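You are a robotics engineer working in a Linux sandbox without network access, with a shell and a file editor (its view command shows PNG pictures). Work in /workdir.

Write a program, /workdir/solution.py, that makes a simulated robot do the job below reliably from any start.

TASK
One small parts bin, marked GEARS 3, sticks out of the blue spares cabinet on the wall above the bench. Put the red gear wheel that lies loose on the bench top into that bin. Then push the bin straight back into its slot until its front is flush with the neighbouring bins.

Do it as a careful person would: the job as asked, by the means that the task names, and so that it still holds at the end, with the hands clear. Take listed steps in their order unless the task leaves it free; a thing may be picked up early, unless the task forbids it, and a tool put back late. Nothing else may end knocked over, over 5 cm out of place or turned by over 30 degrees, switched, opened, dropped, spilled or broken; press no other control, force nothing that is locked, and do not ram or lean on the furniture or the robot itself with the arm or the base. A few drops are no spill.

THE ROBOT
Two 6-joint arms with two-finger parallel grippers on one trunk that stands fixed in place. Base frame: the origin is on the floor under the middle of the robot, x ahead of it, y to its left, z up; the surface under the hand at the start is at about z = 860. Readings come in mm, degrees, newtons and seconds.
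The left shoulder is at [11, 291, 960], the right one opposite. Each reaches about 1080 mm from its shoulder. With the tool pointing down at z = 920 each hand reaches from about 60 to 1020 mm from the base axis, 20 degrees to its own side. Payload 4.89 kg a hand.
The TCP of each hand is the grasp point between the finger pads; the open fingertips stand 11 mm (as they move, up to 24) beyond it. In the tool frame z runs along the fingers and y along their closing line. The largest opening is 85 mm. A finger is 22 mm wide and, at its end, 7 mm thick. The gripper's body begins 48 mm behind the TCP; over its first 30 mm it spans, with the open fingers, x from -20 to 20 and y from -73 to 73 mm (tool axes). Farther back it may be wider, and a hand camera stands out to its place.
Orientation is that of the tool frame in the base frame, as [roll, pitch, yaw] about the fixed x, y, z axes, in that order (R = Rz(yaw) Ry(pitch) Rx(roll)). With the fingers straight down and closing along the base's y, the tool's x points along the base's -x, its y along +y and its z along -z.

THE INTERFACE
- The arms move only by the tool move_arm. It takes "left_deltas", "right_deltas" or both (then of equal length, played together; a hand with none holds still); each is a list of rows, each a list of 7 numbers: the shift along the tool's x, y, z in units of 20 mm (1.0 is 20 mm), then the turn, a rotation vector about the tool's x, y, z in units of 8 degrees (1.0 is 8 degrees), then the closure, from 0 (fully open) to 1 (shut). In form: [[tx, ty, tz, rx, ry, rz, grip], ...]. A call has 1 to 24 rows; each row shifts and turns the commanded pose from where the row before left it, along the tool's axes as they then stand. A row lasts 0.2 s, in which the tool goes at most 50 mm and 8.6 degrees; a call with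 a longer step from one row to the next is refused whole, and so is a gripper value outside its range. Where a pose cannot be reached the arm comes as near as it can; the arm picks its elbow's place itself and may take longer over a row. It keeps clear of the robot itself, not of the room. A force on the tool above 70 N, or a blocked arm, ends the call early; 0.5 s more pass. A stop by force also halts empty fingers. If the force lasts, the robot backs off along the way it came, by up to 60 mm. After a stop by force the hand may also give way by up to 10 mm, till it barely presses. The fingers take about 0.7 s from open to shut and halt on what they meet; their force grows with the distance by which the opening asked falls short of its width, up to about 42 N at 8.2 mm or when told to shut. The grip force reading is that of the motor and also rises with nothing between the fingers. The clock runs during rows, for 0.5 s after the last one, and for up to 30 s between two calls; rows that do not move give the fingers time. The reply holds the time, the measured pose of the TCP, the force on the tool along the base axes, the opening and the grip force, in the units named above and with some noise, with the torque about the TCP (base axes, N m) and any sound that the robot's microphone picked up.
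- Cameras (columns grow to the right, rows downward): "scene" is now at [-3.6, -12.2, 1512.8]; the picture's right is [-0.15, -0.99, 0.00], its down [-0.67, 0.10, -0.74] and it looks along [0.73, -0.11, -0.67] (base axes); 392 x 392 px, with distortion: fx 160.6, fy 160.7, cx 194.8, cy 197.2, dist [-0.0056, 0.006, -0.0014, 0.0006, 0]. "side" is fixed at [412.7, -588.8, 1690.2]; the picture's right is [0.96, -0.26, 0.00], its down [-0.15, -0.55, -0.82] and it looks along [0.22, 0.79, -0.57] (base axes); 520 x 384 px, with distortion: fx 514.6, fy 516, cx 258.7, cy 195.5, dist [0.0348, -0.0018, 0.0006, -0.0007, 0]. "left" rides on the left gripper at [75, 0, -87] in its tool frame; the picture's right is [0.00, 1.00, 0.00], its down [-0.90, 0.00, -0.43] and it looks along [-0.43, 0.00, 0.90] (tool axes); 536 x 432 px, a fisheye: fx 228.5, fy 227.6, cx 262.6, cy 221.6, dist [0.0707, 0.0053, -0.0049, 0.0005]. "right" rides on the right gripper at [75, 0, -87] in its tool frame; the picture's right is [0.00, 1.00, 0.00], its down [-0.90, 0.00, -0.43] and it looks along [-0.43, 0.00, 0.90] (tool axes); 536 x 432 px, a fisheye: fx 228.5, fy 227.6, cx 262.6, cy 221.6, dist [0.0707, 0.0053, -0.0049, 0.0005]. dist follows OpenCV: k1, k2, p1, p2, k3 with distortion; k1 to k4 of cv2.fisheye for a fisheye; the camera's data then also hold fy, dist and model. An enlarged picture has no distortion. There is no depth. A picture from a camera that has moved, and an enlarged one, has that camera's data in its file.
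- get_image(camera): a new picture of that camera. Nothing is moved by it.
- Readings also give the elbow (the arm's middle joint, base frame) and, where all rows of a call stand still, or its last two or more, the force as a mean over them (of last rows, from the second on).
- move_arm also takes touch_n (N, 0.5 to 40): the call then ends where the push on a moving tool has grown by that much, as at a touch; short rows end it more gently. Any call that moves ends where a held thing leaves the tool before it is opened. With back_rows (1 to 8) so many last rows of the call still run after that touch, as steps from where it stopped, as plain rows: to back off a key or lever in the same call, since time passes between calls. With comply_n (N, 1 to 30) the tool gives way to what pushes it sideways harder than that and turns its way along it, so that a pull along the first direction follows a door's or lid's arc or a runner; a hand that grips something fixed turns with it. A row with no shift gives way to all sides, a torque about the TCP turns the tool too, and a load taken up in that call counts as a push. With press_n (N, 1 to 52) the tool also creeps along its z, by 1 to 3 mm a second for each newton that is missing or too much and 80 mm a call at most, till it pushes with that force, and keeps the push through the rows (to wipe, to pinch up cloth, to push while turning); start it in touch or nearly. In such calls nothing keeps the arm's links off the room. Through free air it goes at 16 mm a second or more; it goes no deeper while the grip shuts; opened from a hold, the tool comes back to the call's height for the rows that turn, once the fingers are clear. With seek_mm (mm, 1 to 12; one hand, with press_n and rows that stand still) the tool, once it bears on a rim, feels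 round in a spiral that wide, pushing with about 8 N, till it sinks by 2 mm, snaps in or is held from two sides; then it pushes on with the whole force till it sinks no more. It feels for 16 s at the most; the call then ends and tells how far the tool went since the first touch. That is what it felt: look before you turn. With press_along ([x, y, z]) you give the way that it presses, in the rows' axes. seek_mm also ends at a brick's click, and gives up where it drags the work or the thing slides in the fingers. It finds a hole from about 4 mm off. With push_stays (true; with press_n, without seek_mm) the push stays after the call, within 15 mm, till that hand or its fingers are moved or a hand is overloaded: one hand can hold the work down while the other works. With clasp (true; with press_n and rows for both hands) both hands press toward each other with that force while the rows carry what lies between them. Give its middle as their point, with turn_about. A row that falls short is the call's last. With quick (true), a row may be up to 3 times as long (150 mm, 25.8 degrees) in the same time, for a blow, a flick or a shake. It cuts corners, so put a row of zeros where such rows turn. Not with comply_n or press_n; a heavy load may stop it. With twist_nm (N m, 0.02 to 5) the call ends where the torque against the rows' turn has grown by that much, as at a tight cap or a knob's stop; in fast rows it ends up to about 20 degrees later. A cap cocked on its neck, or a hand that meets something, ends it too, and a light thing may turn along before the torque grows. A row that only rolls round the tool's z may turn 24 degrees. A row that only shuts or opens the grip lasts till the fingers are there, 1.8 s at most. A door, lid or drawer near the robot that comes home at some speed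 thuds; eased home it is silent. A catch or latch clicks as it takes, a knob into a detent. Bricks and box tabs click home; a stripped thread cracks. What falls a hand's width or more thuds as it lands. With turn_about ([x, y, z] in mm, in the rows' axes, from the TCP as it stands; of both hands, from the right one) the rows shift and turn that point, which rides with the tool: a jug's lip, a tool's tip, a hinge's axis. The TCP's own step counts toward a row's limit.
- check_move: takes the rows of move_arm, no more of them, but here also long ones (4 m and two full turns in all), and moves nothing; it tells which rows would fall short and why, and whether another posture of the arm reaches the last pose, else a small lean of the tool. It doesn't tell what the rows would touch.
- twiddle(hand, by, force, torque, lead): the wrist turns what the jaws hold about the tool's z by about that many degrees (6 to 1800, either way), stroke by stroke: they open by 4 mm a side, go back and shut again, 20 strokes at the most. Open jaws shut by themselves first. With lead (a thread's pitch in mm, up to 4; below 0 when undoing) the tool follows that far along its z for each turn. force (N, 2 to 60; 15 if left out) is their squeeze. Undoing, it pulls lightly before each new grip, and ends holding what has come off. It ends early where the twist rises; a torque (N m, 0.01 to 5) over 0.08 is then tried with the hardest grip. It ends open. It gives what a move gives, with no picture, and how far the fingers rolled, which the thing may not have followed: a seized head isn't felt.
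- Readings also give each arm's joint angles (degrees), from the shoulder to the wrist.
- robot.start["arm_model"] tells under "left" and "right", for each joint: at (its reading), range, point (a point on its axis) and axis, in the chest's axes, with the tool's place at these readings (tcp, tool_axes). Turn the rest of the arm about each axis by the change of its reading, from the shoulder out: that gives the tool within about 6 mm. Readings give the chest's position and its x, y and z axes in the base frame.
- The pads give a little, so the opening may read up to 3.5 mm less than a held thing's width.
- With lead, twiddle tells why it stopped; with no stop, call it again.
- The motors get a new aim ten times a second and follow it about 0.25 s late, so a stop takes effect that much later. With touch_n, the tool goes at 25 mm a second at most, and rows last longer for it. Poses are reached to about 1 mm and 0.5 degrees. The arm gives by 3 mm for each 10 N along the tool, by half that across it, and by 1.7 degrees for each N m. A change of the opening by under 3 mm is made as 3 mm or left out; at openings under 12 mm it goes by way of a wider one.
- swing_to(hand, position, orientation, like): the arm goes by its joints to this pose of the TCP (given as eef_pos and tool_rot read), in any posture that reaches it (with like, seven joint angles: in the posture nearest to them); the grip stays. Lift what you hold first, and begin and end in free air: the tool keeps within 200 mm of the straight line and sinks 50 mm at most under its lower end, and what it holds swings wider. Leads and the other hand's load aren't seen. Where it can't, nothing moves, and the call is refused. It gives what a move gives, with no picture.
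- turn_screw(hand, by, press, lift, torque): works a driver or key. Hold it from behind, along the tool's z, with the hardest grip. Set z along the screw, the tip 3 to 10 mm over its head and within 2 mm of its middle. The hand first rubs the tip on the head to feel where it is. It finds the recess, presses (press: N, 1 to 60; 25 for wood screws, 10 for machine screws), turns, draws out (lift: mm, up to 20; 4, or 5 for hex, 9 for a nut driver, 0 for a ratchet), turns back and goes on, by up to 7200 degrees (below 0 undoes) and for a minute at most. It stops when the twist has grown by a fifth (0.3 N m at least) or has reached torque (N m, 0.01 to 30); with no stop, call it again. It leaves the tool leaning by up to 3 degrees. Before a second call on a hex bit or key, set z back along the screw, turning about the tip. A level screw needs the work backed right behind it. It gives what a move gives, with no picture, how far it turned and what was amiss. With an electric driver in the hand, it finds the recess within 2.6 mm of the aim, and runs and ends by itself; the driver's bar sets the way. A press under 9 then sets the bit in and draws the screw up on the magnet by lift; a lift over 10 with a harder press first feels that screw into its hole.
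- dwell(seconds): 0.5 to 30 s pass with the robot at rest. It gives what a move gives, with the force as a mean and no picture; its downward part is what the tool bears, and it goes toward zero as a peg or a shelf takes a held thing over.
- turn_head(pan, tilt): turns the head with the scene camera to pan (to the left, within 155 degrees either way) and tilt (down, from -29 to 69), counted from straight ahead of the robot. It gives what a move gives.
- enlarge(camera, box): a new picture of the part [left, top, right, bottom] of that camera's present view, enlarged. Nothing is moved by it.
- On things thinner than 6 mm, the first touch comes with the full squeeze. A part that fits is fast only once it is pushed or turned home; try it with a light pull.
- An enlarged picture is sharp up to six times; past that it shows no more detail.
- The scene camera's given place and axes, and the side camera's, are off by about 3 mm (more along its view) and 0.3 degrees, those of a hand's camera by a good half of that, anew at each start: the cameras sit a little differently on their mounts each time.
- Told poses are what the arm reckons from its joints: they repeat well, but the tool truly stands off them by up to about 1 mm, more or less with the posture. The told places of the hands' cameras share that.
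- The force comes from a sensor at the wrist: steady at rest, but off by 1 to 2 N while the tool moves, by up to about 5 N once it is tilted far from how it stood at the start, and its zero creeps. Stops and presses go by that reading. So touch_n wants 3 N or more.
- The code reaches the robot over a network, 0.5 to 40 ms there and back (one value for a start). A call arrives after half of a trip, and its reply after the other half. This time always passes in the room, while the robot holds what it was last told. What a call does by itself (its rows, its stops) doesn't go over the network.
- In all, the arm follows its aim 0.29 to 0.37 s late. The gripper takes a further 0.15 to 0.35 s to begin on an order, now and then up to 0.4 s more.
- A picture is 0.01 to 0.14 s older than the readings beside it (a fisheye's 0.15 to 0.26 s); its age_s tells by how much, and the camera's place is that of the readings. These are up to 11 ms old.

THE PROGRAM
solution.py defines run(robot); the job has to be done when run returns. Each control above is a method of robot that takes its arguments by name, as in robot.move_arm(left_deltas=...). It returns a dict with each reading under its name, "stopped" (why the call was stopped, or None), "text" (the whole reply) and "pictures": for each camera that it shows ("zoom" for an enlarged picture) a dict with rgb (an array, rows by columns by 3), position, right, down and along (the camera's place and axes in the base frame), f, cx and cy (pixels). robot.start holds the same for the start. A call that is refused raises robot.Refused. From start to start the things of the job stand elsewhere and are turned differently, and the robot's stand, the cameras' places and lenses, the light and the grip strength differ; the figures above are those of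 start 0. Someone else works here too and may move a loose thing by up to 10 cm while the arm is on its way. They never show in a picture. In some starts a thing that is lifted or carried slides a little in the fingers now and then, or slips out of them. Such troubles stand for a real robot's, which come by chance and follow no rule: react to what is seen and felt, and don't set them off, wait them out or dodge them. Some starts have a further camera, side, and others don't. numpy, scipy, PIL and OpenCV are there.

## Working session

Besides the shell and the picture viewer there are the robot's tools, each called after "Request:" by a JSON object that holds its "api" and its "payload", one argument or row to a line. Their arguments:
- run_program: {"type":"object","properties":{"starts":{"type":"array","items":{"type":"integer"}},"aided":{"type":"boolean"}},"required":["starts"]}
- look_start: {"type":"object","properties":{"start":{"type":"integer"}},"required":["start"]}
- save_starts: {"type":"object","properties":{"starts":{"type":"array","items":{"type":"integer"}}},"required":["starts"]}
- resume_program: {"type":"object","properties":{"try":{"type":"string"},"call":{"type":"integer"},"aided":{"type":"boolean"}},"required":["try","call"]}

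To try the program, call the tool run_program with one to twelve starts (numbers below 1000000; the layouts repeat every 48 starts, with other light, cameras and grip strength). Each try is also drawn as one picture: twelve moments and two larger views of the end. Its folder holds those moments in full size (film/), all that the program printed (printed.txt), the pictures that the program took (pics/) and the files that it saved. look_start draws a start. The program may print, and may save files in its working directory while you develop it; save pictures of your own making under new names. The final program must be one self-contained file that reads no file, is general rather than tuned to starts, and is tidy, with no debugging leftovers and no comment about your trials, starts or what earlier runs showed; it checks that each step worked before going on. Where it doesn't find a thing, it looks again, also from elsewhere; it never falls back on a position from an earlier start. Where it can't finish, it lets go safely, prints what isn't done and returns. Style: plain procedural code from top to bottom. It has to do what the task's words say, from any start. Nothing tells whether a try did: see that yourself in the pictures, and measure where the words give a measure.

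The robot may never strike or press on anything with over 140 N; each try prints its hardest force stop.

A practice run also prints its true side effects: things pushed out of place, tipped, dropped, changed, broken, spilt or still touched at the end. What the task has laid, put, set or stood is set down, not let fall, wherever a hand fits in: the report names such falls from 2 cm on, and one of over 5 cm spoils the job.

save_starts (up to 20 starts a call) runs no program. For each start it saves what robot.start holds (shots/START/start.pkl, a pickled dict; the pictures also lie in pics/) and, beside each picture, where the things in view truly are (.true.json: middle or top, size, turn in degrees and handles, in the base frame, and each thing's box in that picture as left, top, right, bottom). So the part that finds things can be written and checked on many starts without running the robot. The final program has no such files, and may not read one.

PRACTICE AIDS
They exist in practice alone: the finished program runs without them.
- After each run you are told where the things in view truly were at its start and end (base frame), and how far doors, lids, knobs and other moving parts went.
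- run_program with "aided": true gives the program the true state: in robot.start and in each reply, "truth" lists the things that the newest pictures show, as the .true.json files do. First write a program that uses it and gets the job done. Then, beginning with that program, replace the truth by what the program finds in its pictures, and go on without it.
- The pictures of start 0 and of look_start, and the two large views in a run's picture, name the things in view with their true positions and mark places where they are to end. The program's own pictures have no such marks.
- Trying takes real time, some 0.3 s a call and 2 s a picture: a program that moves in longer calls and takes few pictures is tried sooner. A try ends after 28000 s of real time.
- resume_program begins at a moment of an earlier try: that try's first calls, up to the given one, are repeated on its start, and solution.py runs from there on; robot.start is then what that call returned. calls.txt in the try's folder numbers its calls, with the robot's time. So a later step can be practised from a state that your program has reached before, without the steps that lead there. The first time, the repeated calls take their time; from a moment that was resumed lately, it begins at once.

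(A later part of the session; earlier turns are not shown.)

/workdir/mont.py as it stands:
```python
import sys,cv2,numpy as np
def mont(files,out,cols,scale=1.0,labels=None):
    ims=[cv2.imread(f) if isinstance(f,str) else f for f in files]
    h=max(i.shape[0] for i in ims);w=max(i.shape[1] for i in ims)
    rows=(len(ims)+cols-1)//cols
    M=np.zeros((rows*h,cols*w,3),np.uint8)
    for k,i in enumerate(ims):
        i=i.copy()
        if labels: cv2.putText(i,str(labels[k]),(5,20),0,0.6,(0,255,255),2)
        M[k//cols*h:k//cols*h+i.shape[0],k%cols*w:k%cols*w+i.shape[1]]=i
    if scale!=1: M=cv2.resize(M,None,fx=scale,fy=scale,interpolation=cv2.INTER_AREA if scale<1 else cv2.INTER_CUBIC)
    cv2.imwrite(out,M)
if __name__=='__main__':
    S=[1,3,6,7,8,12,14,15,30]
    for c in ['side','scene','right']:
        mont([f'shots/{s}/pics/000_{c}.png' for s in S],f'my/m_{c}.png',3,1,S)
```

View /workdir/my/m_side.png

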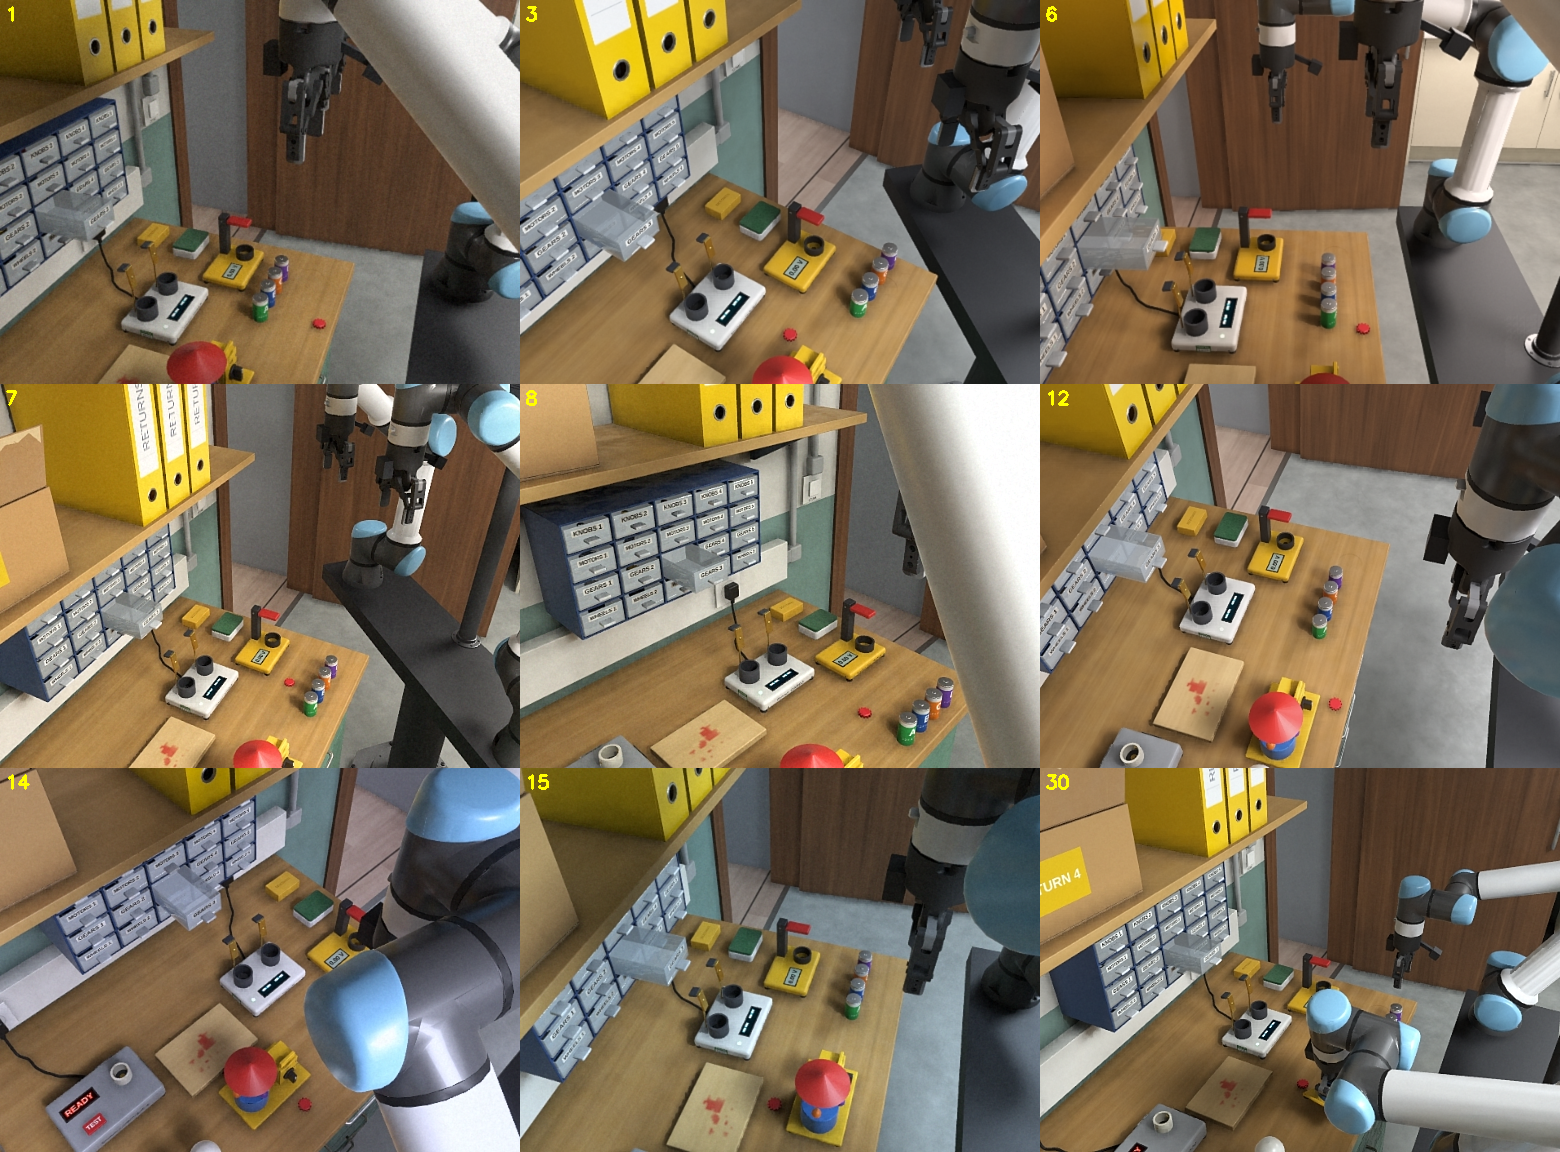

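View /workdir/my/m_scene.png

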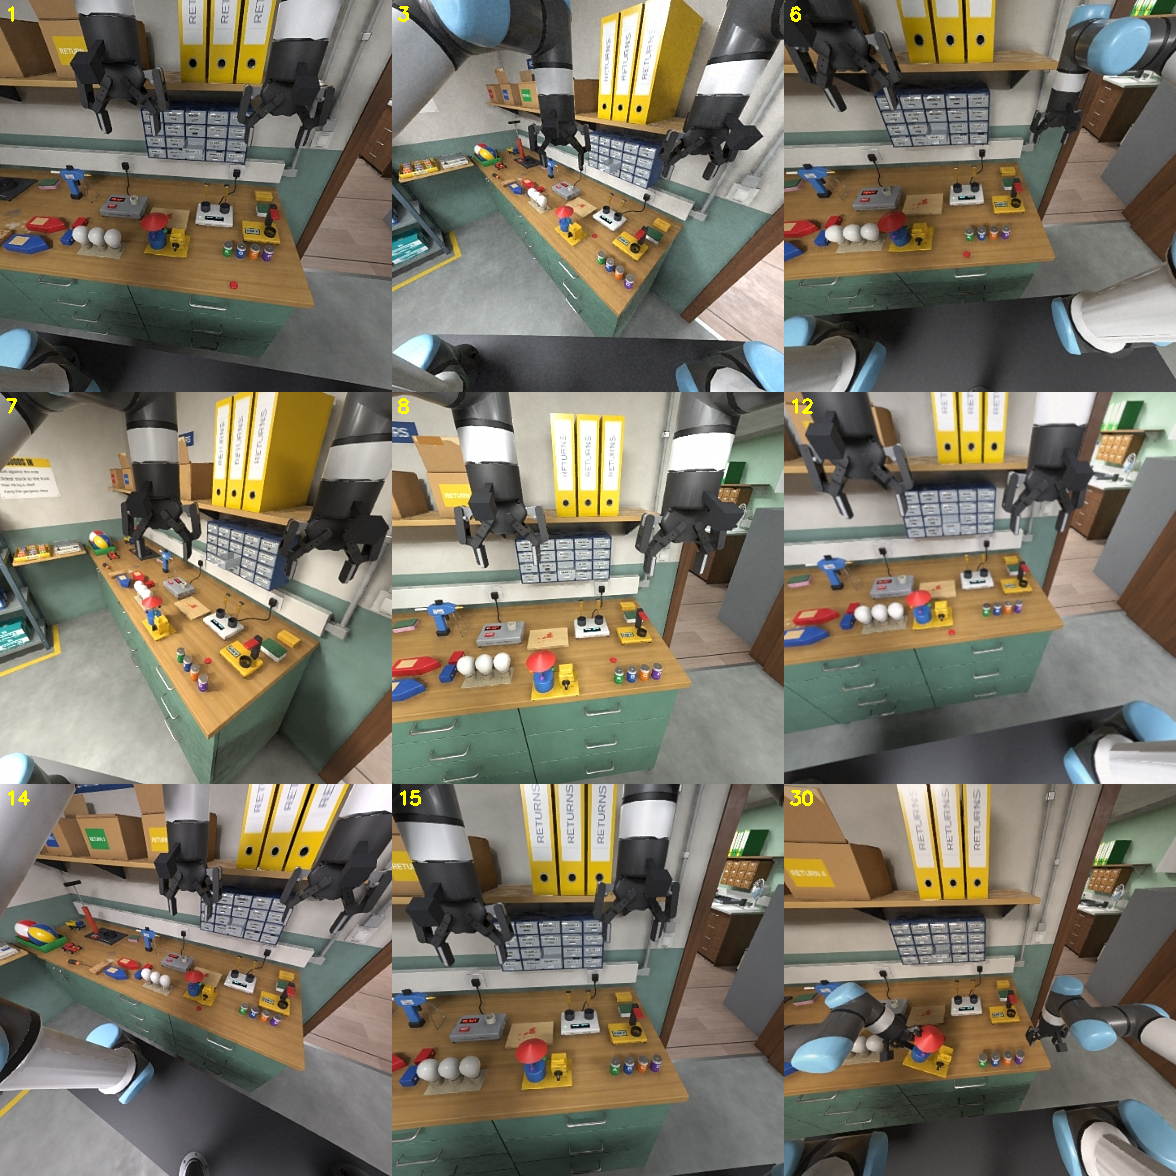

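View /workdir/my/m_right.png

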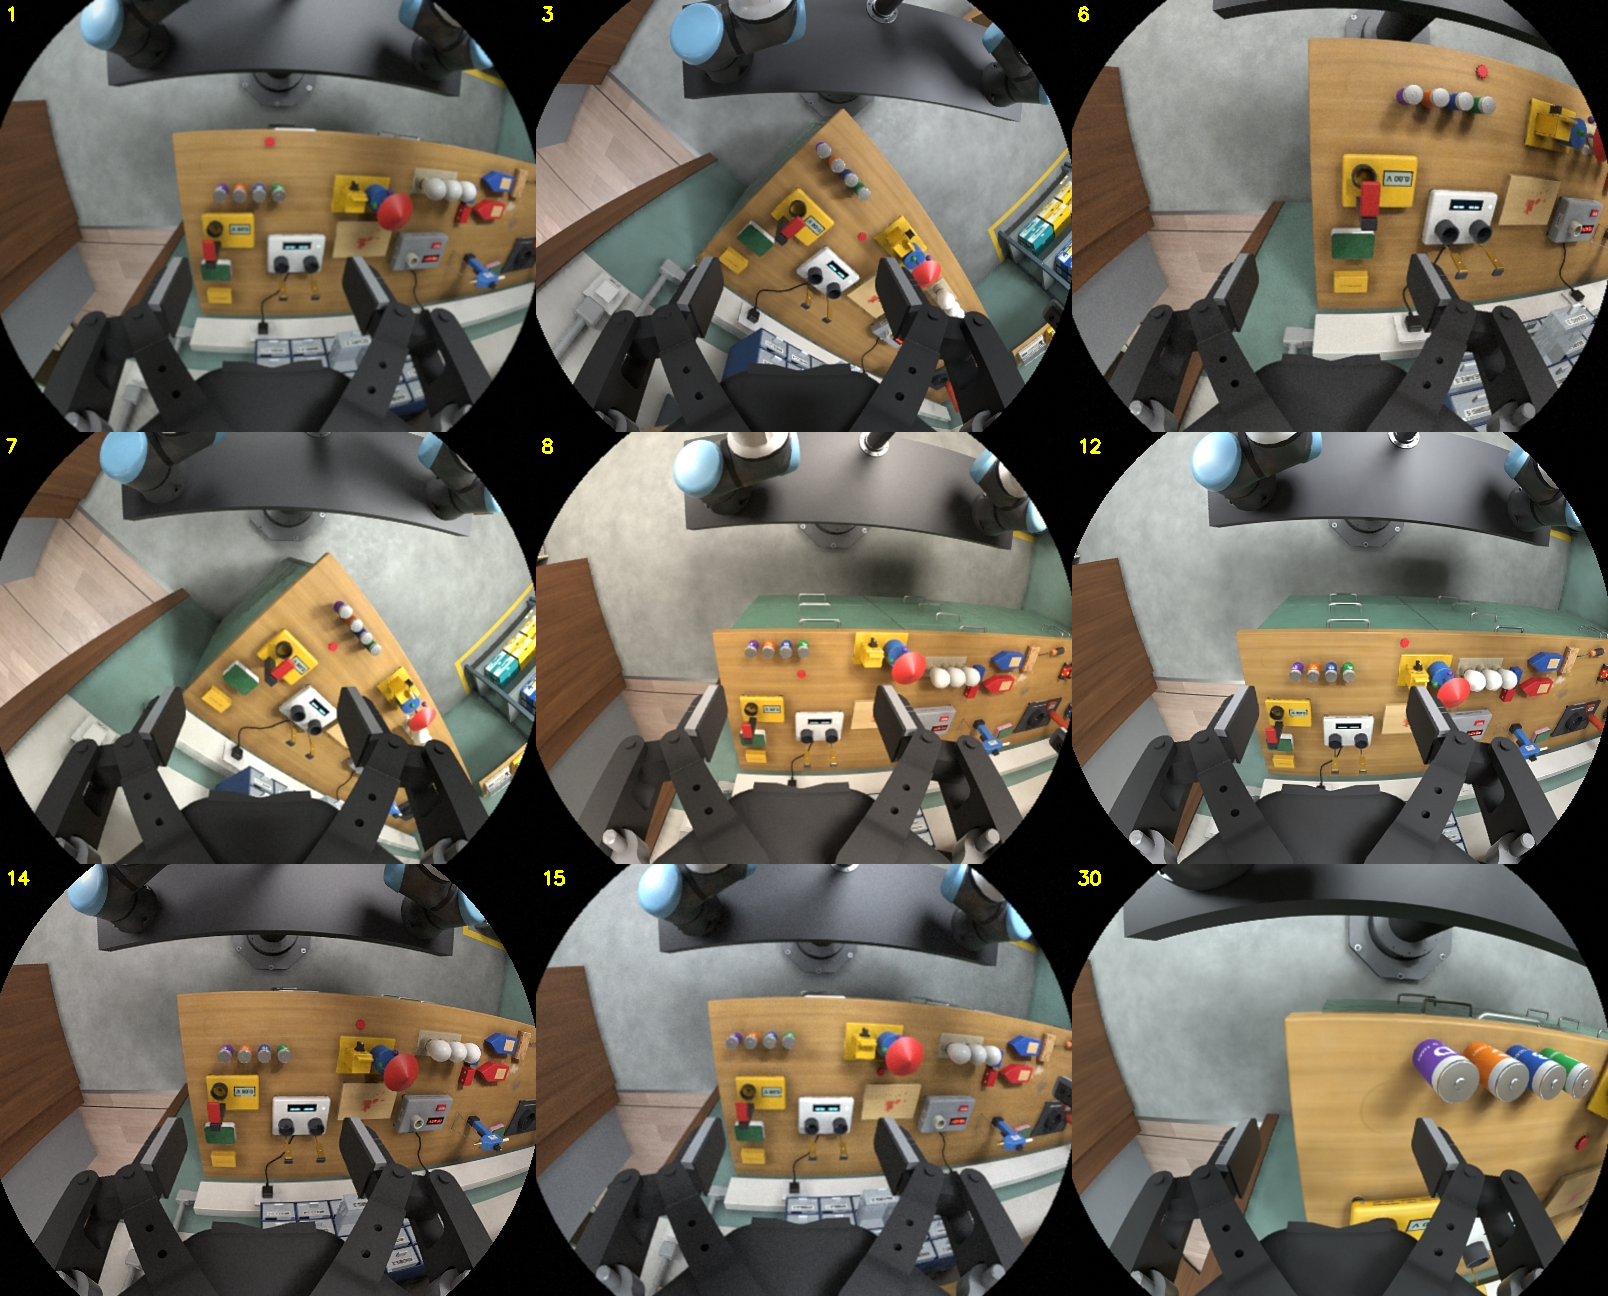

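Request:
{"api": "look_start", "payload": {
  "start": 30
}}

```text
clock: 0.0
left_eef_pos: [340.6, 197.8, 998.8]
left_tool_rot: [-158.6, 3.4, -179.7]
left_force: [1.9, -3.3, 2.2]
left_wrist_torque: [-0.93, -0.48, 0.09]
left_opening: 55.7
left_finger_force: 0.0
left_joint angles: [-0.1, -29.4, 0.0, 136.1, 110.2, 68.6, 0.3]
left_elbow: [-148.9, 413.3, 1330.1]
right_eef_pos: [326.5, -285.8, 963.5]
right_tool_rot: [-180.0, -0.1, 180.0]
right_force: [0.0, 0.0, 0.0]
right_wrist_torque: [0.0, 0.0, 0.0]
right_opening: 85.3
right_finger_force: 0.1
right_joint angles: [0.1, -28.6, 0.0, 137.6, 108.9, 90.0, 0.0]
right_elbow: [-143.1, -412.8, 1332.8]
chest position: [-0.0, -0.1, 959.9]
chest axes: [[1.0, -0.0001, 0.0], [0.0001, 1.0, 0.0001], [0.0, -0.0001, 1.0]]
head pan, tilt: [-5.4, 36.2]
pictures: runs/003_start30/pics/000_scene.png, runs/003_start30/pics/000_right.png, runs/003_start30/pics/000_left.png, runs/003_start30/pics/000_side.png
```

```bash
cd /workdir; python3 - <<'E'
import pickle,json,glob
for s in (30,6,3):
    d=pickle.load(open(f'shots/{s}/start.pkl','rb'))
    print(d['text'])
    for t in json.load(open(f'shots/{s}/pics/000_scene.true.json'))['things']: print(t)
for s in range(36):
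    d=pickle.load(open(f'shots/{s}/start.pkl','rb'))
    p=d['pictures']
    print(s,d['head pan, tilt'],p['scene']['position'],p['scene']['f'],p['scene']['rgb'].shape,p['left']['f'],p['left']['rgb'].shape,p['side']['position'],d['left_tool_rot'],d['right_tool_rot'],d['left_joint angles'],d['right_joint angles'])
E
```

```text
clock: 0.0
left_eef_pos: [340.6, 197.8, 998.8]
left_tool_rot: [-158.6, 3.4, -179.7]
left_force: [1.9, -3.3, 2.2]
left_wrist_torque: [-0.93, -0.48, 0.09]
left_opening: 55.7
left_finger_force: 0.0
left_joint angles: [-0.1, -29.4, 0.0, 136.1, 110.2, 68.6, 0.3]
left_elbow: [-148.9, 413.3, 1330.1]
right_eef_pos: [326.5, -285.8, 963.5]
right_tool_rot: [-180.0, -0.1, 180.0]
right_force: [0.0, 0.0, 0.0]
right_wrist_torque: [0.0, 0.0, 0.0]
right_opening: 85.3
right_finger_force: 0.1
right_joint angles: [0.1, -28.6, 0.0, 137.6, 108.9, 90.0, 0.0]
right_elbow: [-143.1, -412.8, 1332.8]
chest position: [-0.0, -0.1, 959.9]
chest axes: [[1.0, -0.0001, 0.0], [0.0001, 1.0, 0.0001], [0.0, -0.0001, 1.0]]
head pan, tilt: [-5.4, 36.2]
{'name': 'gear wheel', 'centre': [449.0, 127.0, 864.0], 'size': [24.0, 24.0, 8.0], 'yaw': -89.0, 'tilt': 0, 'foot_top_z': [860.0, 868.0]}
{'name': 'gears three drawer', 'centre': [756.0, 120.0, 1151.0], 'handles': [[676.0, 120.0, 1154.0]], 'moves': 'slides', 'axis': [-1.0, 0.0, 0.0], 'now': 100.0, 'shut_open': [0.0, 110.0], 'box': [147, 160, 167, 179]}
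{'name': 'toy carousel top', 'centre': [334.0, 137.0, 1037.0], 'moves': 'turns', 'axis': [-0.08, -0.47, 0.88], 'pivot': [345.0, 199.0, 919.0], 'now': 9.4, 'shut_open': [0.0, 360.0], 'box': [129, 241, 160, 273]}
{'name': 'toy carousel', 'centre': [336.0, 147.0, 933.0], 'size': [170.0, 110.0, 76.0], 'yaw': -100.0, 'tilt': 28, 'foot_top_z': [859.0, 1007.0], 'box': [119, 257, 166, 294]}
{'name': 'battery', 'centre': [314.0, -200.0, 890.0], 'size': [33.0, 33.0, 61.0], 'yaw': -74.0, 'tilt': 0, 'foot_top_z': [860.0, 921.0], 'box': [230, 265, 241, 281]}
{'name': 'toy carousel battery lid', 'centre': [320.0, 90.0, 952.0], 'handles': [[307.0, 88.0, 959.0]], 'moves': 'turns', 'axis': [0.16, 0.87, 0.47], 'pivot': [357.0, 123.0, 971.0], 'now': -0.0, 'shut_open': [0.0, 100.0], 'box': [154, 261, 169, 277]}
{'name': 'toy carousel switch', 'centre': [294.0, 115.0, 920.0], 'handles': [[289.0, 116.0, 920.0]], 'moves': 'turns', 'axis': [0.98, -0.18, 0.0], 'pivot': [304.0, 114.0, 920.0], 'now': 0.0, 'shut_open': [0.0, 90.0], 'box': [152, 277, 160, 286]}
{'name': 'battery', 'centre': [314.0, -150.0, 890.0], 'size': [33.0, 33.0, 61.0], 'yaw': -96.0, 'tilt': 0, 'foot_top_z': [860.0, 921.0], 'box': [218, 266, 229, 281]}
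{'name': 'battery', 'centre': [314.0, -100.0, 890.0], 'size': [33.0, 33.0, 61.0], 'yaw': -93.0, 'tilt': 0, 'foot_top_z': [860.0, 921.0], 'box': [207, 268, 216, 283]}
{'name': 'light bulb', 'centre': [400.0, 386.0, 917.0], 'size': [60.0, 57.0, 107.0], 'yaw': -90.0, 'tilt': 0, 'foot_top_z': [864.0, 971.0], 'box': [82, 251, 99, 268]}
{'name': 'battery tester contact slide', 'centre': [558.0, -225.0, 984.0], 'handles': [[548.0, -225.0, 990.0]], 'moves': 'slides', 'axis': [0.0, 0.0, -1.0], 'now': -0.0, 'shut_open': [0.0, 26.0], 'box': [225, 211, 233, 220]}
{'name': 'battery', 'centre': [314.0, -50.0, 890.0], 'size': [33.0, 33.0, 61.0], 'yaw': -105.0, 'tilt': 0, 'foot_top_z': [860.0, 921.0], 'box': [195, 269, 203, 284]}
{'name': 'battery tester', 'centre': [560.0, -190.0, 927.0], 'size': [150.0, 110.0, 135.0], 'yaw': -90.0, 'tilt': 0, 'foot_top_z': [860.0, 995.0], 'box': [204, 207, 236, 241]}
{'name': 'light bulb', 'centre': [400.0, 450.0, 917.0], 'size': [60.0, 57.0, 107.0], 'yaw': -90.0, 'tilt': 0, 'foot_top_z': [864.0, 971.0], 'box': [67, 252, 84, 270]}
{'name': 'wooden toy box lid', 'centre': [595.0, 225.0, 868.0], 'size': [190.0, 130.0, 16.0], 'yaw': -90.0, 'tilt': 0, 'foot_top_z': [860.0, 876.0], 'box': [122, 220, 162, 243]}
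{'name': 'bulb stand', 'centre': [400.0, 450.0, 875.0], 'size': [180.0, 80.0, 30.0], 'yaw': -90.0, 'tilt': 0, 'foot_top_z': [860.0, 890.0], 'box': [58, 262, 107, 281]}
clock: 0.0
left_eef_pos: [348.2, 171.6, 1405.4]
left_tool_rot: [180.0, 0.0, 180.0]
left_force: [0.0, 0.0, 0.0]
left_wrist_torque: [0.0, 0.0, 0.0]
left_opening: 85.1
left_finger_force: 0.1
left_joint angles: [20.1, -4.6, 0.0, 52.3, 47.8, 90.0, 20.1]
left_elbow: [26.1, 425.0, 1384.0]
right_eef_pos: [512.5, -281.7, 1229.5]
right_tool_rot: [179.9, 0.0, -180.0]
right_force: [0.0, 0.0, 0.0]
right_wrist_torque: [0.0, 0.0, 0.0]
right_opening: 85.1
right_finger_force: 0.1
right_joint angles: [0.5, -3.8, 0.0, 80.9, 77.1, 89.9, 0.5]
right_elbow: [32.1, -412.9, 1384.1]
chest position: [0.0, 0.1, 959.9]
chest axes: [[1.0, 0.0, 0.0], [0.0, 1.0, 0.0], [0.0, 0.0, 1.0]]
head pan, tilt: [-4.5, 45.4]
{'name': 'gear wheel', 'centre': [316.0, 18.0, 864.0], 'size': [24.0, 24.0, 8.0], 'yaw': -173.0, 'tilt': 0, 'foot_top_z': [860.0, 868.0], 'box': [179, 251, 186, 258]}
{'name': 'gears three drawer inside', 'top': [738.0, 120.0, 1139.0], 'size': [76.0, 90.0], 'yaw': -90.0}
{'name': 'gears three drawer', 'centre': [756.0, 120.0, 1151.0], 'handles': [[676.0, 120.0, 1154.0]], 'moves': 'slides', 'axis': [-1.0, 0.0, 0.0], 'now': 100.0, 'shut_open': [0.0, 110.0], 'box': [141, 122, 165, 145]}
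{'name': 'battery tester contact slide', 'centre': [558.0, -225.0, 984.0], 'handles': [[548.0, -225.0, 990.0]], 'moves': 'slides', 'axis': [0.0, 0.0, -1.0], 'now': -0.0, 'shut_open': [0.0, 26.0], 'box': [230, 183, 239, 192]}
{'name': 'battery tester', 'centre': [560.0, -190.0, 927.0], 'size': [150.0, 110.0, 135.0], 'yaw': -90.0, 'tilt': 0, 'foot_top_z': [860.0, 995.0], 'box': [207, 178, 241, 215]}
{'name': 'battery', 'centre': [390.0, -147.0, 890.0], 'size': [33.0, 33.0, 61.0], 'yaw': -74.0, 'tilt': 0, 'foot_top_z': [860.0, 921.0], 'box': [217, 225, 226, 239]}
{'name': 'battery charger right contact clip', 'centre': [694.0, -35.0, 990.0], 'handles': [[705.0, -35.0, 1003.0]], 'moves': 'turns', 'axis': [0.0, 1.0, 0.0], 'pivot': [686.0, -35.0, 957.0], 'now': 100.0, 'shut_open': [0.0, 100.0], 'box': [187, 165, 192, 177]}
{'name': 'waxing pad', 'centre': [705.0, -240.0, 876.0], 'corners': [[735.0, -285.0, 863.0], [735.0, -195.0, 863.0], [675.0, -195.0, 863.0], [675.0, -285.0, 889.0]], 'top_z': 892.0, 'box': [218, 178, 238, 190]}
{'name': 'battery', 'centre': [390.0, -97.0, 890.0], 'size': [33.0, 33.0, 61.0], 'yaw': -96.0, 'tilt': 0, 'foot_top_z': [860.0, 921.0], 'box': [205, 226, 214, 240]}
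{'name': 'motors five drawer', 'centre': [856.0, -64.0, 1207.0], 'handles': [[776.0, -64.0, 1210.0]], 'moves': 'slides', 'axis': [-1.0, 0.0, 0.0], 'now': 0.0, 'shut_open': [0.0, 110.0], 'box': [184, 108, 204, 121]}
{'name': 'knobs five drawer', 'centre': [856.0, -64.0, 1263.0], 'handles': [[776.0, -64.0, 1266.0]], 'moves': 'slides', 'axis': [-1.0, 0.0, 0.0], 'now': 0.0, 'shut_open': [0.0, 110.0], 'box': [183, 93, 205, 107]}
{'name': 'gears five drawer', 'centre': [856.0, -64.0, 1151.0], 'handles': [[776.0, -64.0, 1154.0]], 'moves': 'slides', 'axis': [-1.0, 0.0, 0.0], 'now': 0.0, 'shut_open': [0.0, 110.0], 'box': [185, 121, 204, 133]}
{'name': 'wheels five drawer', 'centre': [856.0, -64.0, 1095.0], 'handles': [[776.0, -64.0, 1098.0]], 'moves': 'slides', 'axis': [-1.0, 0.0, 0.0], 'now': 0.0, 'shut_open': [0.0, 110.0], 'box': [185, 133, 203, 143]}
{'name': 'toy carousel top', 'centre': [400.0, 283.0, 995.0], 'moves': 'turns', 'axis': [0.0, 0.0, 1.0], 'pivot': [400.0, 283.0, 860.0], 'now': -0.0, 'shut_open': [0.0, 360.0], 'box': [93, 210, 124, 239]}
{'name': 'battery', 'centre': [390.0, -47.0, 890.0], 'size': [33.0, 33.0, 61.0], 'yaw': -92.0, 'tilt': 0, 'foot_top_z': [860.0, 921.0], 'box': [193, 226, 202, 241]}
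clock: 0.0
left_eef_pos: [381.0, 72.2, 1370.6]
left_tool_rot: [180.0, 0.0, 180.0]
left_force: [0.0, 0.0, 0.0]
left_wrist_torque: [0.0, 0.0, 0.0]
left_opening: 85.2
left_finger_force: 0.0
left_joint angles: [30.9, 4.9, 0.0, 49.4, 54.2, 90.0, 30.8]
left_elbow: [87.0, 394.9, 1383.2]
right_eef_pos: [318.1, -222.5, 1370.6]
right_tool_rot: [-180.0, 0.0, -180.0]
right_force: [0.0, 0.0, 0.0]
right_wrist_torque: [0.0, 0.0, 0.0]
right_opening: 85.2
right_finger_force: 0.2
right_joint angles: [13.1, -15.3, 0.0, 67.0, 51.8, 90.0, 13.1]
right_elbow: [-50.9, -439.1, 1370.0]
chest position: [-0.1, 0.1, 960.0]
chest axes: [[1.0, 0.0002, 0.0], [-0.0002, 1.0, 0.0], [0.0, 0.0, 1.0]]
head pan, tilt: [0.8, 34.9]
{'name': 'gear wheel', 'centre': [575.0, -32.0, 864.0], 'size': [24.0, 24.0, 8.0], 'yaw': 115.0, 'tilt': 0, 'foot_top_z': [860.0, 868.0]}
{'name': 'gears three drawer inside', 'top': [854.0, -119.0, 1139.0], 'size': [76.0, 90.0], 'yaw': -135.0}
{'name': 'gears three drawer', 'centre': [867.0, -131.0, 1151.0], 'handles': [[810.0, -75.0, 1154.0]], 'moves': 'slides', 'axis': [-0.71, 0.71, 0.0], 'now': 100.0, 'shut_open': [0.0, 110.0], 'box': [206, 158, 229, 174]}
{'name': 'battery tester contact slide', 'centre': [483.0, -236.0, 984.0], 'handles': [[476.0, -228.0, 990.0]], 'moves': 'slides', 'axis': [0.0, 0.0, -1.0], 'now': -0.0, 'shut_open': [0.0, 26.0], 'box': [242, 229, 253, 240]}
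0 [-8.5, 42.4] [  -3.6  -12.2 1512.8] 160.6 (392, 392, 3) 228.5 (432, 536, 3) [ 412.7 -588.8 1690.2] [180.0, 0.0, -180.0] [-180.0, 0.0, -180.0] [20.9, -7.3, 0.0, 61.1, 53.9, 90.0, 20.9] [29.0, 4.7, 0.0, 45.7, 50.4, 90.0, 28.9]
1 [7.0, 38.1] [-4.0000e-01  1.0500e+01  1.5191e+03] 198.2 (392, 392, 3) 228.5 (432, 536, 3) [ 190.6  770.2 1650.6] [-179.9, 0.0, -180.0] [-180.0, 0.0, -179.9] [19.4, -6.5, 0.0, 55.8, 49.4, 90.0, 19.4] [29.1, 2.6, 0.0, 51.8, 54.4, 90.0, 29.1]
2 [-12.2, 38.8] [  -2.2  -18.1 1518.2] 196.9 (392, 392, 3) 228.5 (432, 536, 3) [ 314.4 -571.1 1826.8] [-180.0, 0.0, 180.0] [179.9, 0.1, 180.0] [21.7, -6.4, 0.0, 60.4, 54.0, 90.0, 21.6] [20.2, -5.4, 0.0, 54.5, 49.2, 89.9, 20.2]
3 [0.8, 34.9] [2.100e+00 1.200e+00 1.524e+03] 153.0 (392, 392, 3) 228.5 (432, 536, 3) [ 715.8  521.4 1787.5] [180.0, 0.0, 180.0] [-180.0, 0.0, -180.0] [30.9, 4.9, 0.0, 49.4, 54.2, 90.0, 30.8] [13.1, -15.3, 0.0, 67.0, 51.8, 90.0, 13.1]
4 [22.8, 39.5] [  -7.3   33.1 1517. ] 195.7 (392, 392, 3) 228.5 (432, 536, 3) [  61.4 1102.3 1785.1] [-180.0, 0.0, -180.0] [180.0, -0.1, -179.9] [-0.1, -12.7, 0.0, 65.4, 52.6, 90.0, -0.1] [28.5, 6.3, 0.0, 40.7, 46.8, 90.0, 28.4]
5 [11.9, 39.1] [  -2.2   17.6 1517.7] 158.1 (392, 392, 3) 228.5 (432, 536, 3) [ 370.4 -506.5 1836. ] [180.0, 0.0, 180.0] [180.0, 0.0, -180.0] [17.7, -7.7, 0.0, 55.7, 48.0, 90.0, 17.6] [30.9, 5.0, 0.0, 49.2, 54.2, 90.0, 30.9]
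6 [-4.5, 45.4] [  -5.2   -6.4 1508.5] 174.4 (392, 392, 3) 228.5 (432, 536, 3) [ 420.4  747.  1662.9] [180.0, 0.0, 180.0] [179.9, 0.0, -180.0] [20.1, -4.6, 0.0, 52.3, 47.8, 90.0, 20.1] [0.5, -3.8, 0.0, 80.9, 77.1, 89.9, 0.5]
7 [10.1, 30.8] [   2.7   15.7 1530.4] 193.9 (392, 392, 3) 228.5 (432, 536, 3) [ 953.4  995.5 1886. ] [-180.0, -0.1, 180.0] [179.9, 0.1, -180.0] [23.2, -2.3, 0.0, 52.5, 50.1, 90.0, 23.2] [23.3, -4.6, 0.0, 58.8, 54.4, 90.0, 23.2]
8 [-7.3, 27.4] [   4.7  -11.6 1535.7] 204.1 (392, 392, 3) 228.5 (432, 536, 3) [ 172.8  528.6 1622.9] [180.0, 0.0, -180.0] [179.9, 0.0, -180.0] [29.8, 8.4, 0.0, 37.5, 46.0, 90.0, 29.8] [14.6, -10.7, 0.0, 58.1, 47.4, 89.9, 14.6]
9 [11.6, 33.6] [1.0000e+00 1.7900e+01 1.5261e+03] 192.5 (392, 392, 3) 228.5 (432, 536, 3) [ 362.4  669.7 1720.3] [-179.9, 0.1, 179.9] [180.0, 0.0, -179.9] [22.5, -5.6, 0.0, 59.6, 54.2, 90.0, 22.4] [26.5, -0.7, 0.0, 55.0, 54.3, 90.0, 26.5]
10 [6.5, 36.9] [4.000e-01 9.800e+00 1.521e+03] 196.3 (392, 392, 3) 228.5 (432, 536, 3) [ 370.7  716.4 1741.2] [180.0, 0.0, 180.0] [180.0, 0.0, 180.0] [15.4, -13.0, 0.0, 65.5, 52.4, 90.0, 15.4] [31.6, 5.9, 0.0, 48.2, 54.1, 90.0, 31.5]
11 [8.9, 37.2] [-2.0000e-01  1.3500e+01  1.5205e+03] 161.9 (392, 392, 3) 228.5 (432, 536, 3) [  47.6 -578.2 1673.5] [-179.9, 0.1, 180.0] [180.0, -0.1, -179.9] [24.3, 0.6, 0.0, 46.9, 47.7, 90.0, 24.4] [19.9, -5.9, 0.0, 55.2, 49.2, 89.9, 19.8]
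12 [-9.2, 39.4] [  -1.8  -13.7 1517.1] 191.7 (392, 392, 3) 228.5 (432, 536, 3) [ 449.8  497.  1893.5] [180.0, 0.0, 180.0] [-180.0, 0.0, 180.0] [26.9, 3.7, 0.0, 44.0, 47.7, 90.0, 26.9] [18.0, -10.4, 0.0, 63.6, 53.2, 90.0, 18.0]
13 [16.5, 39.7] [  -4.3   24.2 1516.8] 160.3 (392, 392, 3) 228.5 (432, 536, 3) [ 355.4  642.8 1762.7] [180.0, 0.0, 180.0] [-180.0, 0.0, 180.0] [15.5, -10.1, 0.0, 57.8, 47.8, 90.0, 15.6] [25.8, -1.5, 0.0, 55.9, 54.4, 90.0, 25.8]
14 [25.4, 44.2] [ -12.    35.1 1510.1] 146.7 (392, 392, 3) 228.5 (432, 536, 3) [ 205.1  541.8 1894.2] [-180.0, -0.1, 179.9] [180.0, 0.1, 180.0] [15.2, -13.3, 0.0, 65.7, 52.3, 90.0, 15.1] [32.5, 7.3, 0.0, 46.6, 53.9, 90.0, 32.5]
15 [-5.5, 31.8] [   3.2   -8.5 1528.9] 201.7 (392, 392, 3) 228.5 (432, 536, 3) [ 386.1  604.4 1773.9] [179.9, 0.0, -180.0] [180.0, -0.1, 180.0] [21.0, -7.1, 0.0, 61.0, 53.8, 90.1, 21.1] [25.5, 1.1, 0.0, 48.2, 49.2, 90.0, 25.5]
16 [-2.6, 41.1] [  -1.8   -3.8 1514.6] 189.6 (392, 392, 3) 228.5 (432, 536, 3) [ 290.4  699.5 1785.1] [-180.0, 0.1, 179.9] [180.0, -0.1, 180.0] [20.7, -7.5, 0.0, 61.2, 53.8, 90.0, 20.7] [26.6, -0.6, 0.0, 55.1, 54.4, 90.0, 26.6]
17 [-2.9, 36.8] [ 9.0000e-01 -4.4000e+00  1.5211e+03] 151.2 (392, 392, 3) 228.5 (432, 536, 3) [ 440.9  740.3 1730.5] [-180.0, 0.0, -180.0] [179.9, 0.1, 179.9] [20.4, -7.8, 0.0, 61.6, 53.8, 90.0, 20.4] [26.9, -0.1, 0.0, 54.5, 54.5, 90.0, 27.0]
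18 [18.4, 31.8] [-9.0000e-01  2.8300e+01  1.5289e+03] 204.1 (392, 392, 3) 228.5 (432, 536, 3) [ 113.9  891.4 1939.8] [180.0, 0.0, -180.0] [-180.0, 0.1, 180.0] [17.4, -7.4, 0.0, 54.3, 46.9, 90.0, 17.3] [30.0, 6.8, 0.0, 42.0, 48.9, 90.0, 30.0]
19 [4.1, 33.3] [   2.7    6.4 1526.5] 169.3 (392, 392, 3) 228.5 (432, 536, 3) [ 395.4 -671.6 1699.1] [180.0, 0.0, 179.9] [180.0, 0.0, 180.0] [26.1, 3.8, 0.0, 42.2, 46.0, 90.0, 26.1] [21.5, -6.6, 0.0, 60.5, 53.9, 90.0, 21.5]
20 [-2.4, 32.8] [   3.1   -3.8 1527.2] 202.7 (392, 392, 3) 228.5 (432, 536, 3) [ 235.3  629.3 1599.7] [180.0, 0.0, 180.0] [179.9, -0.1, 180.0] [22.6, -2.8, 0.0, 52.6, 49.8, 90.0, 22.6] [20.5, -7.7, 0.0, 61.4, 53.7, 89.9, 20.4]
21 [-5.9, 43.6] [  -4.    -8.5 1511. ] 191.0 (392, 392, 3) 228.5 (432, 536, 3) [ -69.4 1019.9 1783. ] [180.0, 0.0, -179.9] [180.0, 0.1, -180.0] [14.4, -13.9, 0.0, 66.0, 52.2, 90.0, 14.5] [29.2, 7.4, 0.0, 38.8, 46.3, 90.1, 29.2]
22 [8.3, 29.1] [   3.9   13.2 1533.1] 180.6 (392, 392, 3) 228.5 (432, 536, 3) [ 280.4  392.3 1869.2] [-180.0, 0.1, 179.9] [180.0, 0.0, 180.0] [18.2, -7.9, 0.0, 57.2, 49.3, 90.0, 18.2] [19.5, -8.8, 0.0, 62.3, 53.6, 90.0, 19.5]
23 [-7.7, 33.3] [   2.1  -11.9 1526.5] 165.3 (392, 392, 3) 228.5 (432, 536, 3) [ 278.6 -549.  1849.5] [-180.0, 0.0, 179.9] [180.0, 0.1, -180.0] [21.0, -4.1, 0.0, 52.6, 48.5, 90.0, 20.9] [23.8, -4.0, 0.0, 58.2, 54.4, 90.0, 23.8]
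24 [5.9, 43.3] [  -3.7    8.5 1511.5] 176.7 (392, 392, 3) 228.5 (432, 536, 3) [ 321.4  672.8 1812. ] [180.0, 0.0, -180.0] [-180.0, 0.0, -180.0] [14.3, -10.9, 0.0, 57.9, 47.0, 90.0, 14.3] [27.2, 0.1, 0.0, 54.4, 54.5, 90.0, 27.2]
25 [6.0, 41.3] [  -2.3    8.8 1514.4] 157.0 (392, 392, 3) 228.5 (432, 536, 3) [ 363.4  542.3 1883.8] [180.0, 0.0, 180.0] [-180.0, 0.0, 179.9] [18.8, -6.3, 0.0, 54.2, 47.9, 90.0, 18.8] [26.8, 3.5, 0.0, 44.5, 48.0, 90.0, 26.9]
26 [5.7, 44.0] [  -4.3    8.1 1510.4] 153.3 (392, 392, 3) 228.5 (432, 536, 3) [  34.   716.3 1606.6] [180.0, 0.0, 180.0] [180.0, 0.0, 180.0] [13.1, -15.2, 0.0, 66.9, 51.7, 90.0, 13.0] [30.9, 8.3, 0.0, 40.1, 48.4, 90.0, 30.8]
27 [2.8, 36.1] [1.3000e+00 4.3000e+00 1.5222e+03] 154.1 (392, 392, 3) 228.5 (432, 536, 3) [ 258.1  628.2 1676.5] [-180.0, 0.0, 179.9] [179.9, 0.1, 179.9] [20.9, -7.3, 0.0, 61.2, 53.9, 90.0, 20.8] [26.7, -0.3, 0.0, 54.6, 54.4, 90.0, 26.8]
28 [-5.7, 26.5] [   5.2   -9.2 1537.2] 173.1 (392, 392, 3) 228.5 (432, 536, 3) [ 184.5 -716.1 2061. ] [180.0, 0.0, 180.0] [-180.0, 0.0, -180.0] [24.0, -3.7, 0.0, 58.0, 54.3, 90.0, 24.0] [20.2, -8.0, 0.0, 61.7, 53.7, 90.0, 20.2]
29 [16.5, 28.7] [1.3000e+00 2.5700e+01 1.5337e+03] 160.9 (392, 392, 3) 228.5 (432, 536, 3) [ 283.3  511.3 1833.3] [180.0, 0.0, 180.0] [-179.9, 0.1, -180.0] [13.9, -14.5, 0.0, 66.5, 52.0, 90.0, 13.9] [28.5, 1.8, 0.0, 52.5, 54.4, 90.1, 28.5]
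30 [-5.4, 36.2] [ 1.000e+00 -8.400e+00  1.522e+03] 154.7 (392, 392, 3) 228.5 (432, 536, 3) [  74.6  944.6 1803.3] [-158.6, 3.4, -179.7] [-180.0, -0.1, 180.0] [-0.1, -29.4, 0.0, 136.1, 110.2, 68.6, 0.3] [0.1, -28.6, 0.0, 137.6, 108.9, 90.0, 0.0]
31 [8.2, 32.5] [   2.4   12.8 1527.8] 203.9 (392, 392, 3) 228.5 (432, 536, 3) [ 310.7  674.6 1650.3] [-180.0, 0.0, 180.0] [-180.0, 0.0, 180.0] [18.8, -9.5, 0.0, 62.9, 53.4, 90.0, 18.8] [25.5, -1.9, 0.0, 56.3, 54.4, 90.0, 25.5]
32 [-12.9, 37.6] [  -1.7  -19.3 1519.8] 162.8 (392, 392, 3) 228.5 (432, 536, 3) [ 124.9  495.4 1843.7] [180.0, 0.0, 180.0] [-180.0, 0.0, 180.0] [23.3, -4.5, 0.0, 58.7, 54.2, 90.0, 23.3] [23.3, -4.6, 0.0, 58.8, 54.2, 90.0, 23.3]
33 [5.6, 40.7] [  -1.9    8.2 1515.2] 183.8 (392, 392, 3) 228.5 (432, 536, 3) [ 477.1  750.4 1650.3] [-180.0, 0.0, 180.0] [-180.0, 0.1, 180.0] [17.3, -6.7, 0.0, 52.5, 45.8, 90.0, 17.4] [26.9, -0.4, 0.0, 54.8, 54.5, 90.0, 26.9]
34 [-5.5, 34.6] [   1.9   -8.5 1524.6] 158.0 (392, 392, 3) 228.5 (432, 536, 3) [ 308.8  931.6 1924.5] [-180.0, 0.0, -180.0] [-179.9, 0.1, -180.0] [21.8, -6.3, 0.0, 60.3, 54.0, 90.0, 21.7] [19.9, -6.3, 0.0, 56.2, 49.9, 90.1, 19.9]
35 [-6.1, 31.5] [   3.3   -9.5 1529.2] 184.7 (392, 392, 3) 228.5 (432, 536, 3) [ 299.5 -572.8 1716.6] [-180.0, 0.0, 179.9] [180.0, -0.1, -180.0] [20.9, -3.7, 0.0, 51.3, 47.7, 90.0, 20.8] [22.6, -3.2, 0.0, 53.7, 50.3, 89.9, 22.6]
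```

```bash
cd /workdir; python3 - <<'E'
from mont import mont
mont([f'runs/003_start30/pics/000_{c}.png' for c in ('left','side','scene','right')],'my/s30.png',2,1.4)
E
```

```text
(no output)
```

View /workdir/my/s30.png

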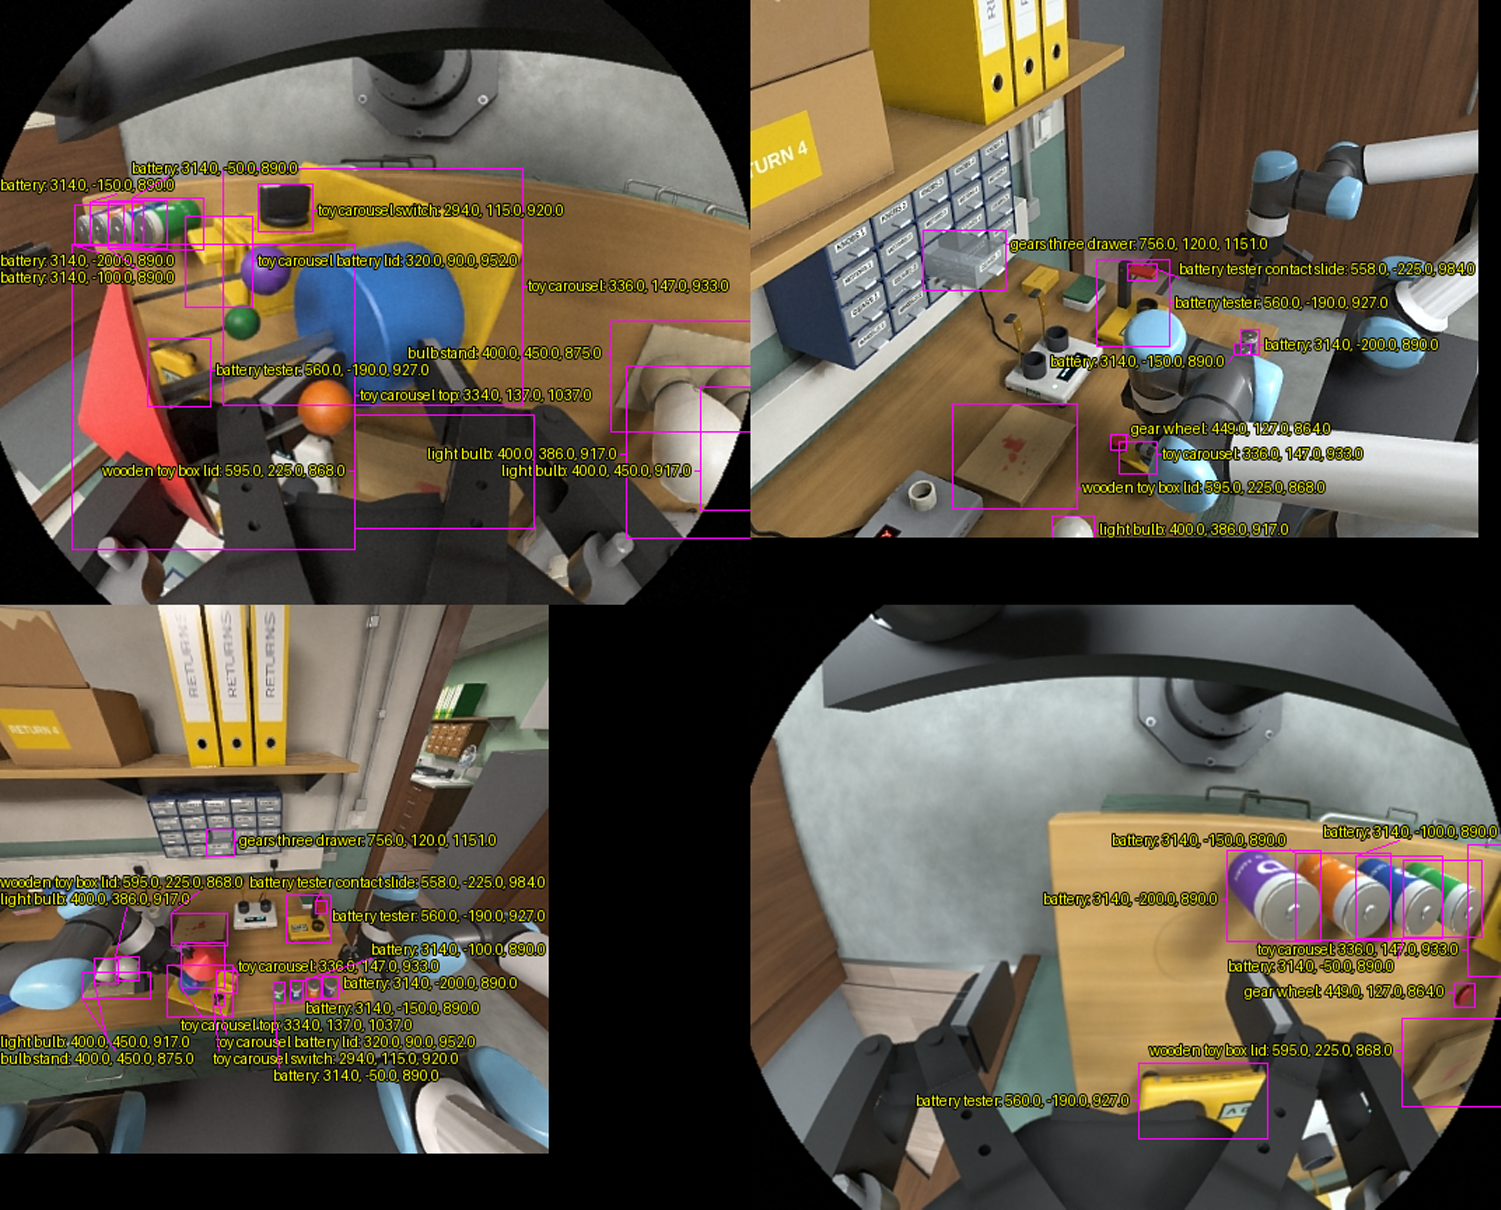

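```bash
cd /workdir; cat > solution.py <<'E'
import numpy as np, pickle, time
from scipy.spatial.transform import Rotation as Rot

def pose(r,h):
    return np.array(r[h+'_eef_pos'],float), Rot.from_euler('xyz',r[h+'_tool_rot'],degrees=True).as_matrix()
def rows_to(p,R,p1,R1,g,step=30,ang=7):
    rv=Rot.from_matrix(R.T@R1).as_rotvec()
    n=int(max(1,np.ceil(np.linalg.norm(p1-p)/step),np.ceil(np.degrees(np.linalg.norm(rv))/ang)))
    out=[];Rc=R
    for i in range(n):
        out.append([*(Rc.T@(p1-p)/n/20),*(np.degrees(rv)/n/8),g]);Rc=Rc@Rot.from_rotvec(rv/n).as_matrix()
    return [[float(x) for x in r] for r in out]
DOWN=np.diag([-1.,1,-1])
def run(robot):
    r=robot.start
    log=[]
    def go(h,p1,R1,g=0):
        nonlocal r
        p,R=pose(r,h)
        rows=rows_to(p,R,np.array(p1,float),R1,g)
        for i in range(0,len(rows),24):
            r=robot.move_arm(**{h+'_deltas':rows[i:i+24]})
        print(h,p1,r[h+'_eef_pos'],r[h+'_tool_rot'],r[h+'_joint angles'],r['stopped'],list(r['pictures']),r['clock'])
    def pic(name,cam,box=None):
        q=robot.get_image(camera=cam) if box is None else robot.enlarge(camera=cam,box=box)
        print(name,list(q),list(q['pictures']))
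        p=list(q['pictures'].values())[0]
        print({k:(v if k!='rgb' else v.shape) for k,v in p.items()})
        log.append((name,p,q.get('truth')))
        return q
    go('left',[350,400,1300],DOWN)
    print(r['text'])
    go('right',[350,-350,1300],DOWN)
    q=robot.turn_head(pan=5,tilt=25)
    print(q['text'],list(q['pictures']))
    print(pic('s','scene')['text'])
    print(pic('sz','scene',[135,135,255,255])['text'])
    pic('sz2','scene',[165,175,225,235])
    Rp=Rot.from_euler('y',-50,degrees=True).as_matrix()@DOWN
    go('right',[500,0,1200],Rp)
    pic('r','right')
    pic('rz','right',[168,100,398,300])
    pic('side','side')
    pic('sidez','side',[260,120,460,320])
    go('right',[580,70,1220],Rp)
    pic('r2','right')
    pic('rz2','right',[168,100,368,300])
    pic('side2','side')
    for g in (0.2,0.4,0.5,0.6,0.7,0.8,1.0):
        r=robot.move_arm(right_deltas=[[0,0,0,0,0,0,g]])
        print(g,r['right_opening'],r['right_finger_force'],r['right_eef_pos'],r['clock'])
        if g in (0.5,0.7,1.0): pic('g%g'%g,'right')
    print(robot.check_move(right_deltas=[[0,0,30,0,0,0,0]])['text'])
    print(robot.check_move(right_deltas=[[0,0,1,0,0,0,0]]))
    pickle.dump(log,open('log.pkl','wb'))
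E
```

```text
(no output)
```

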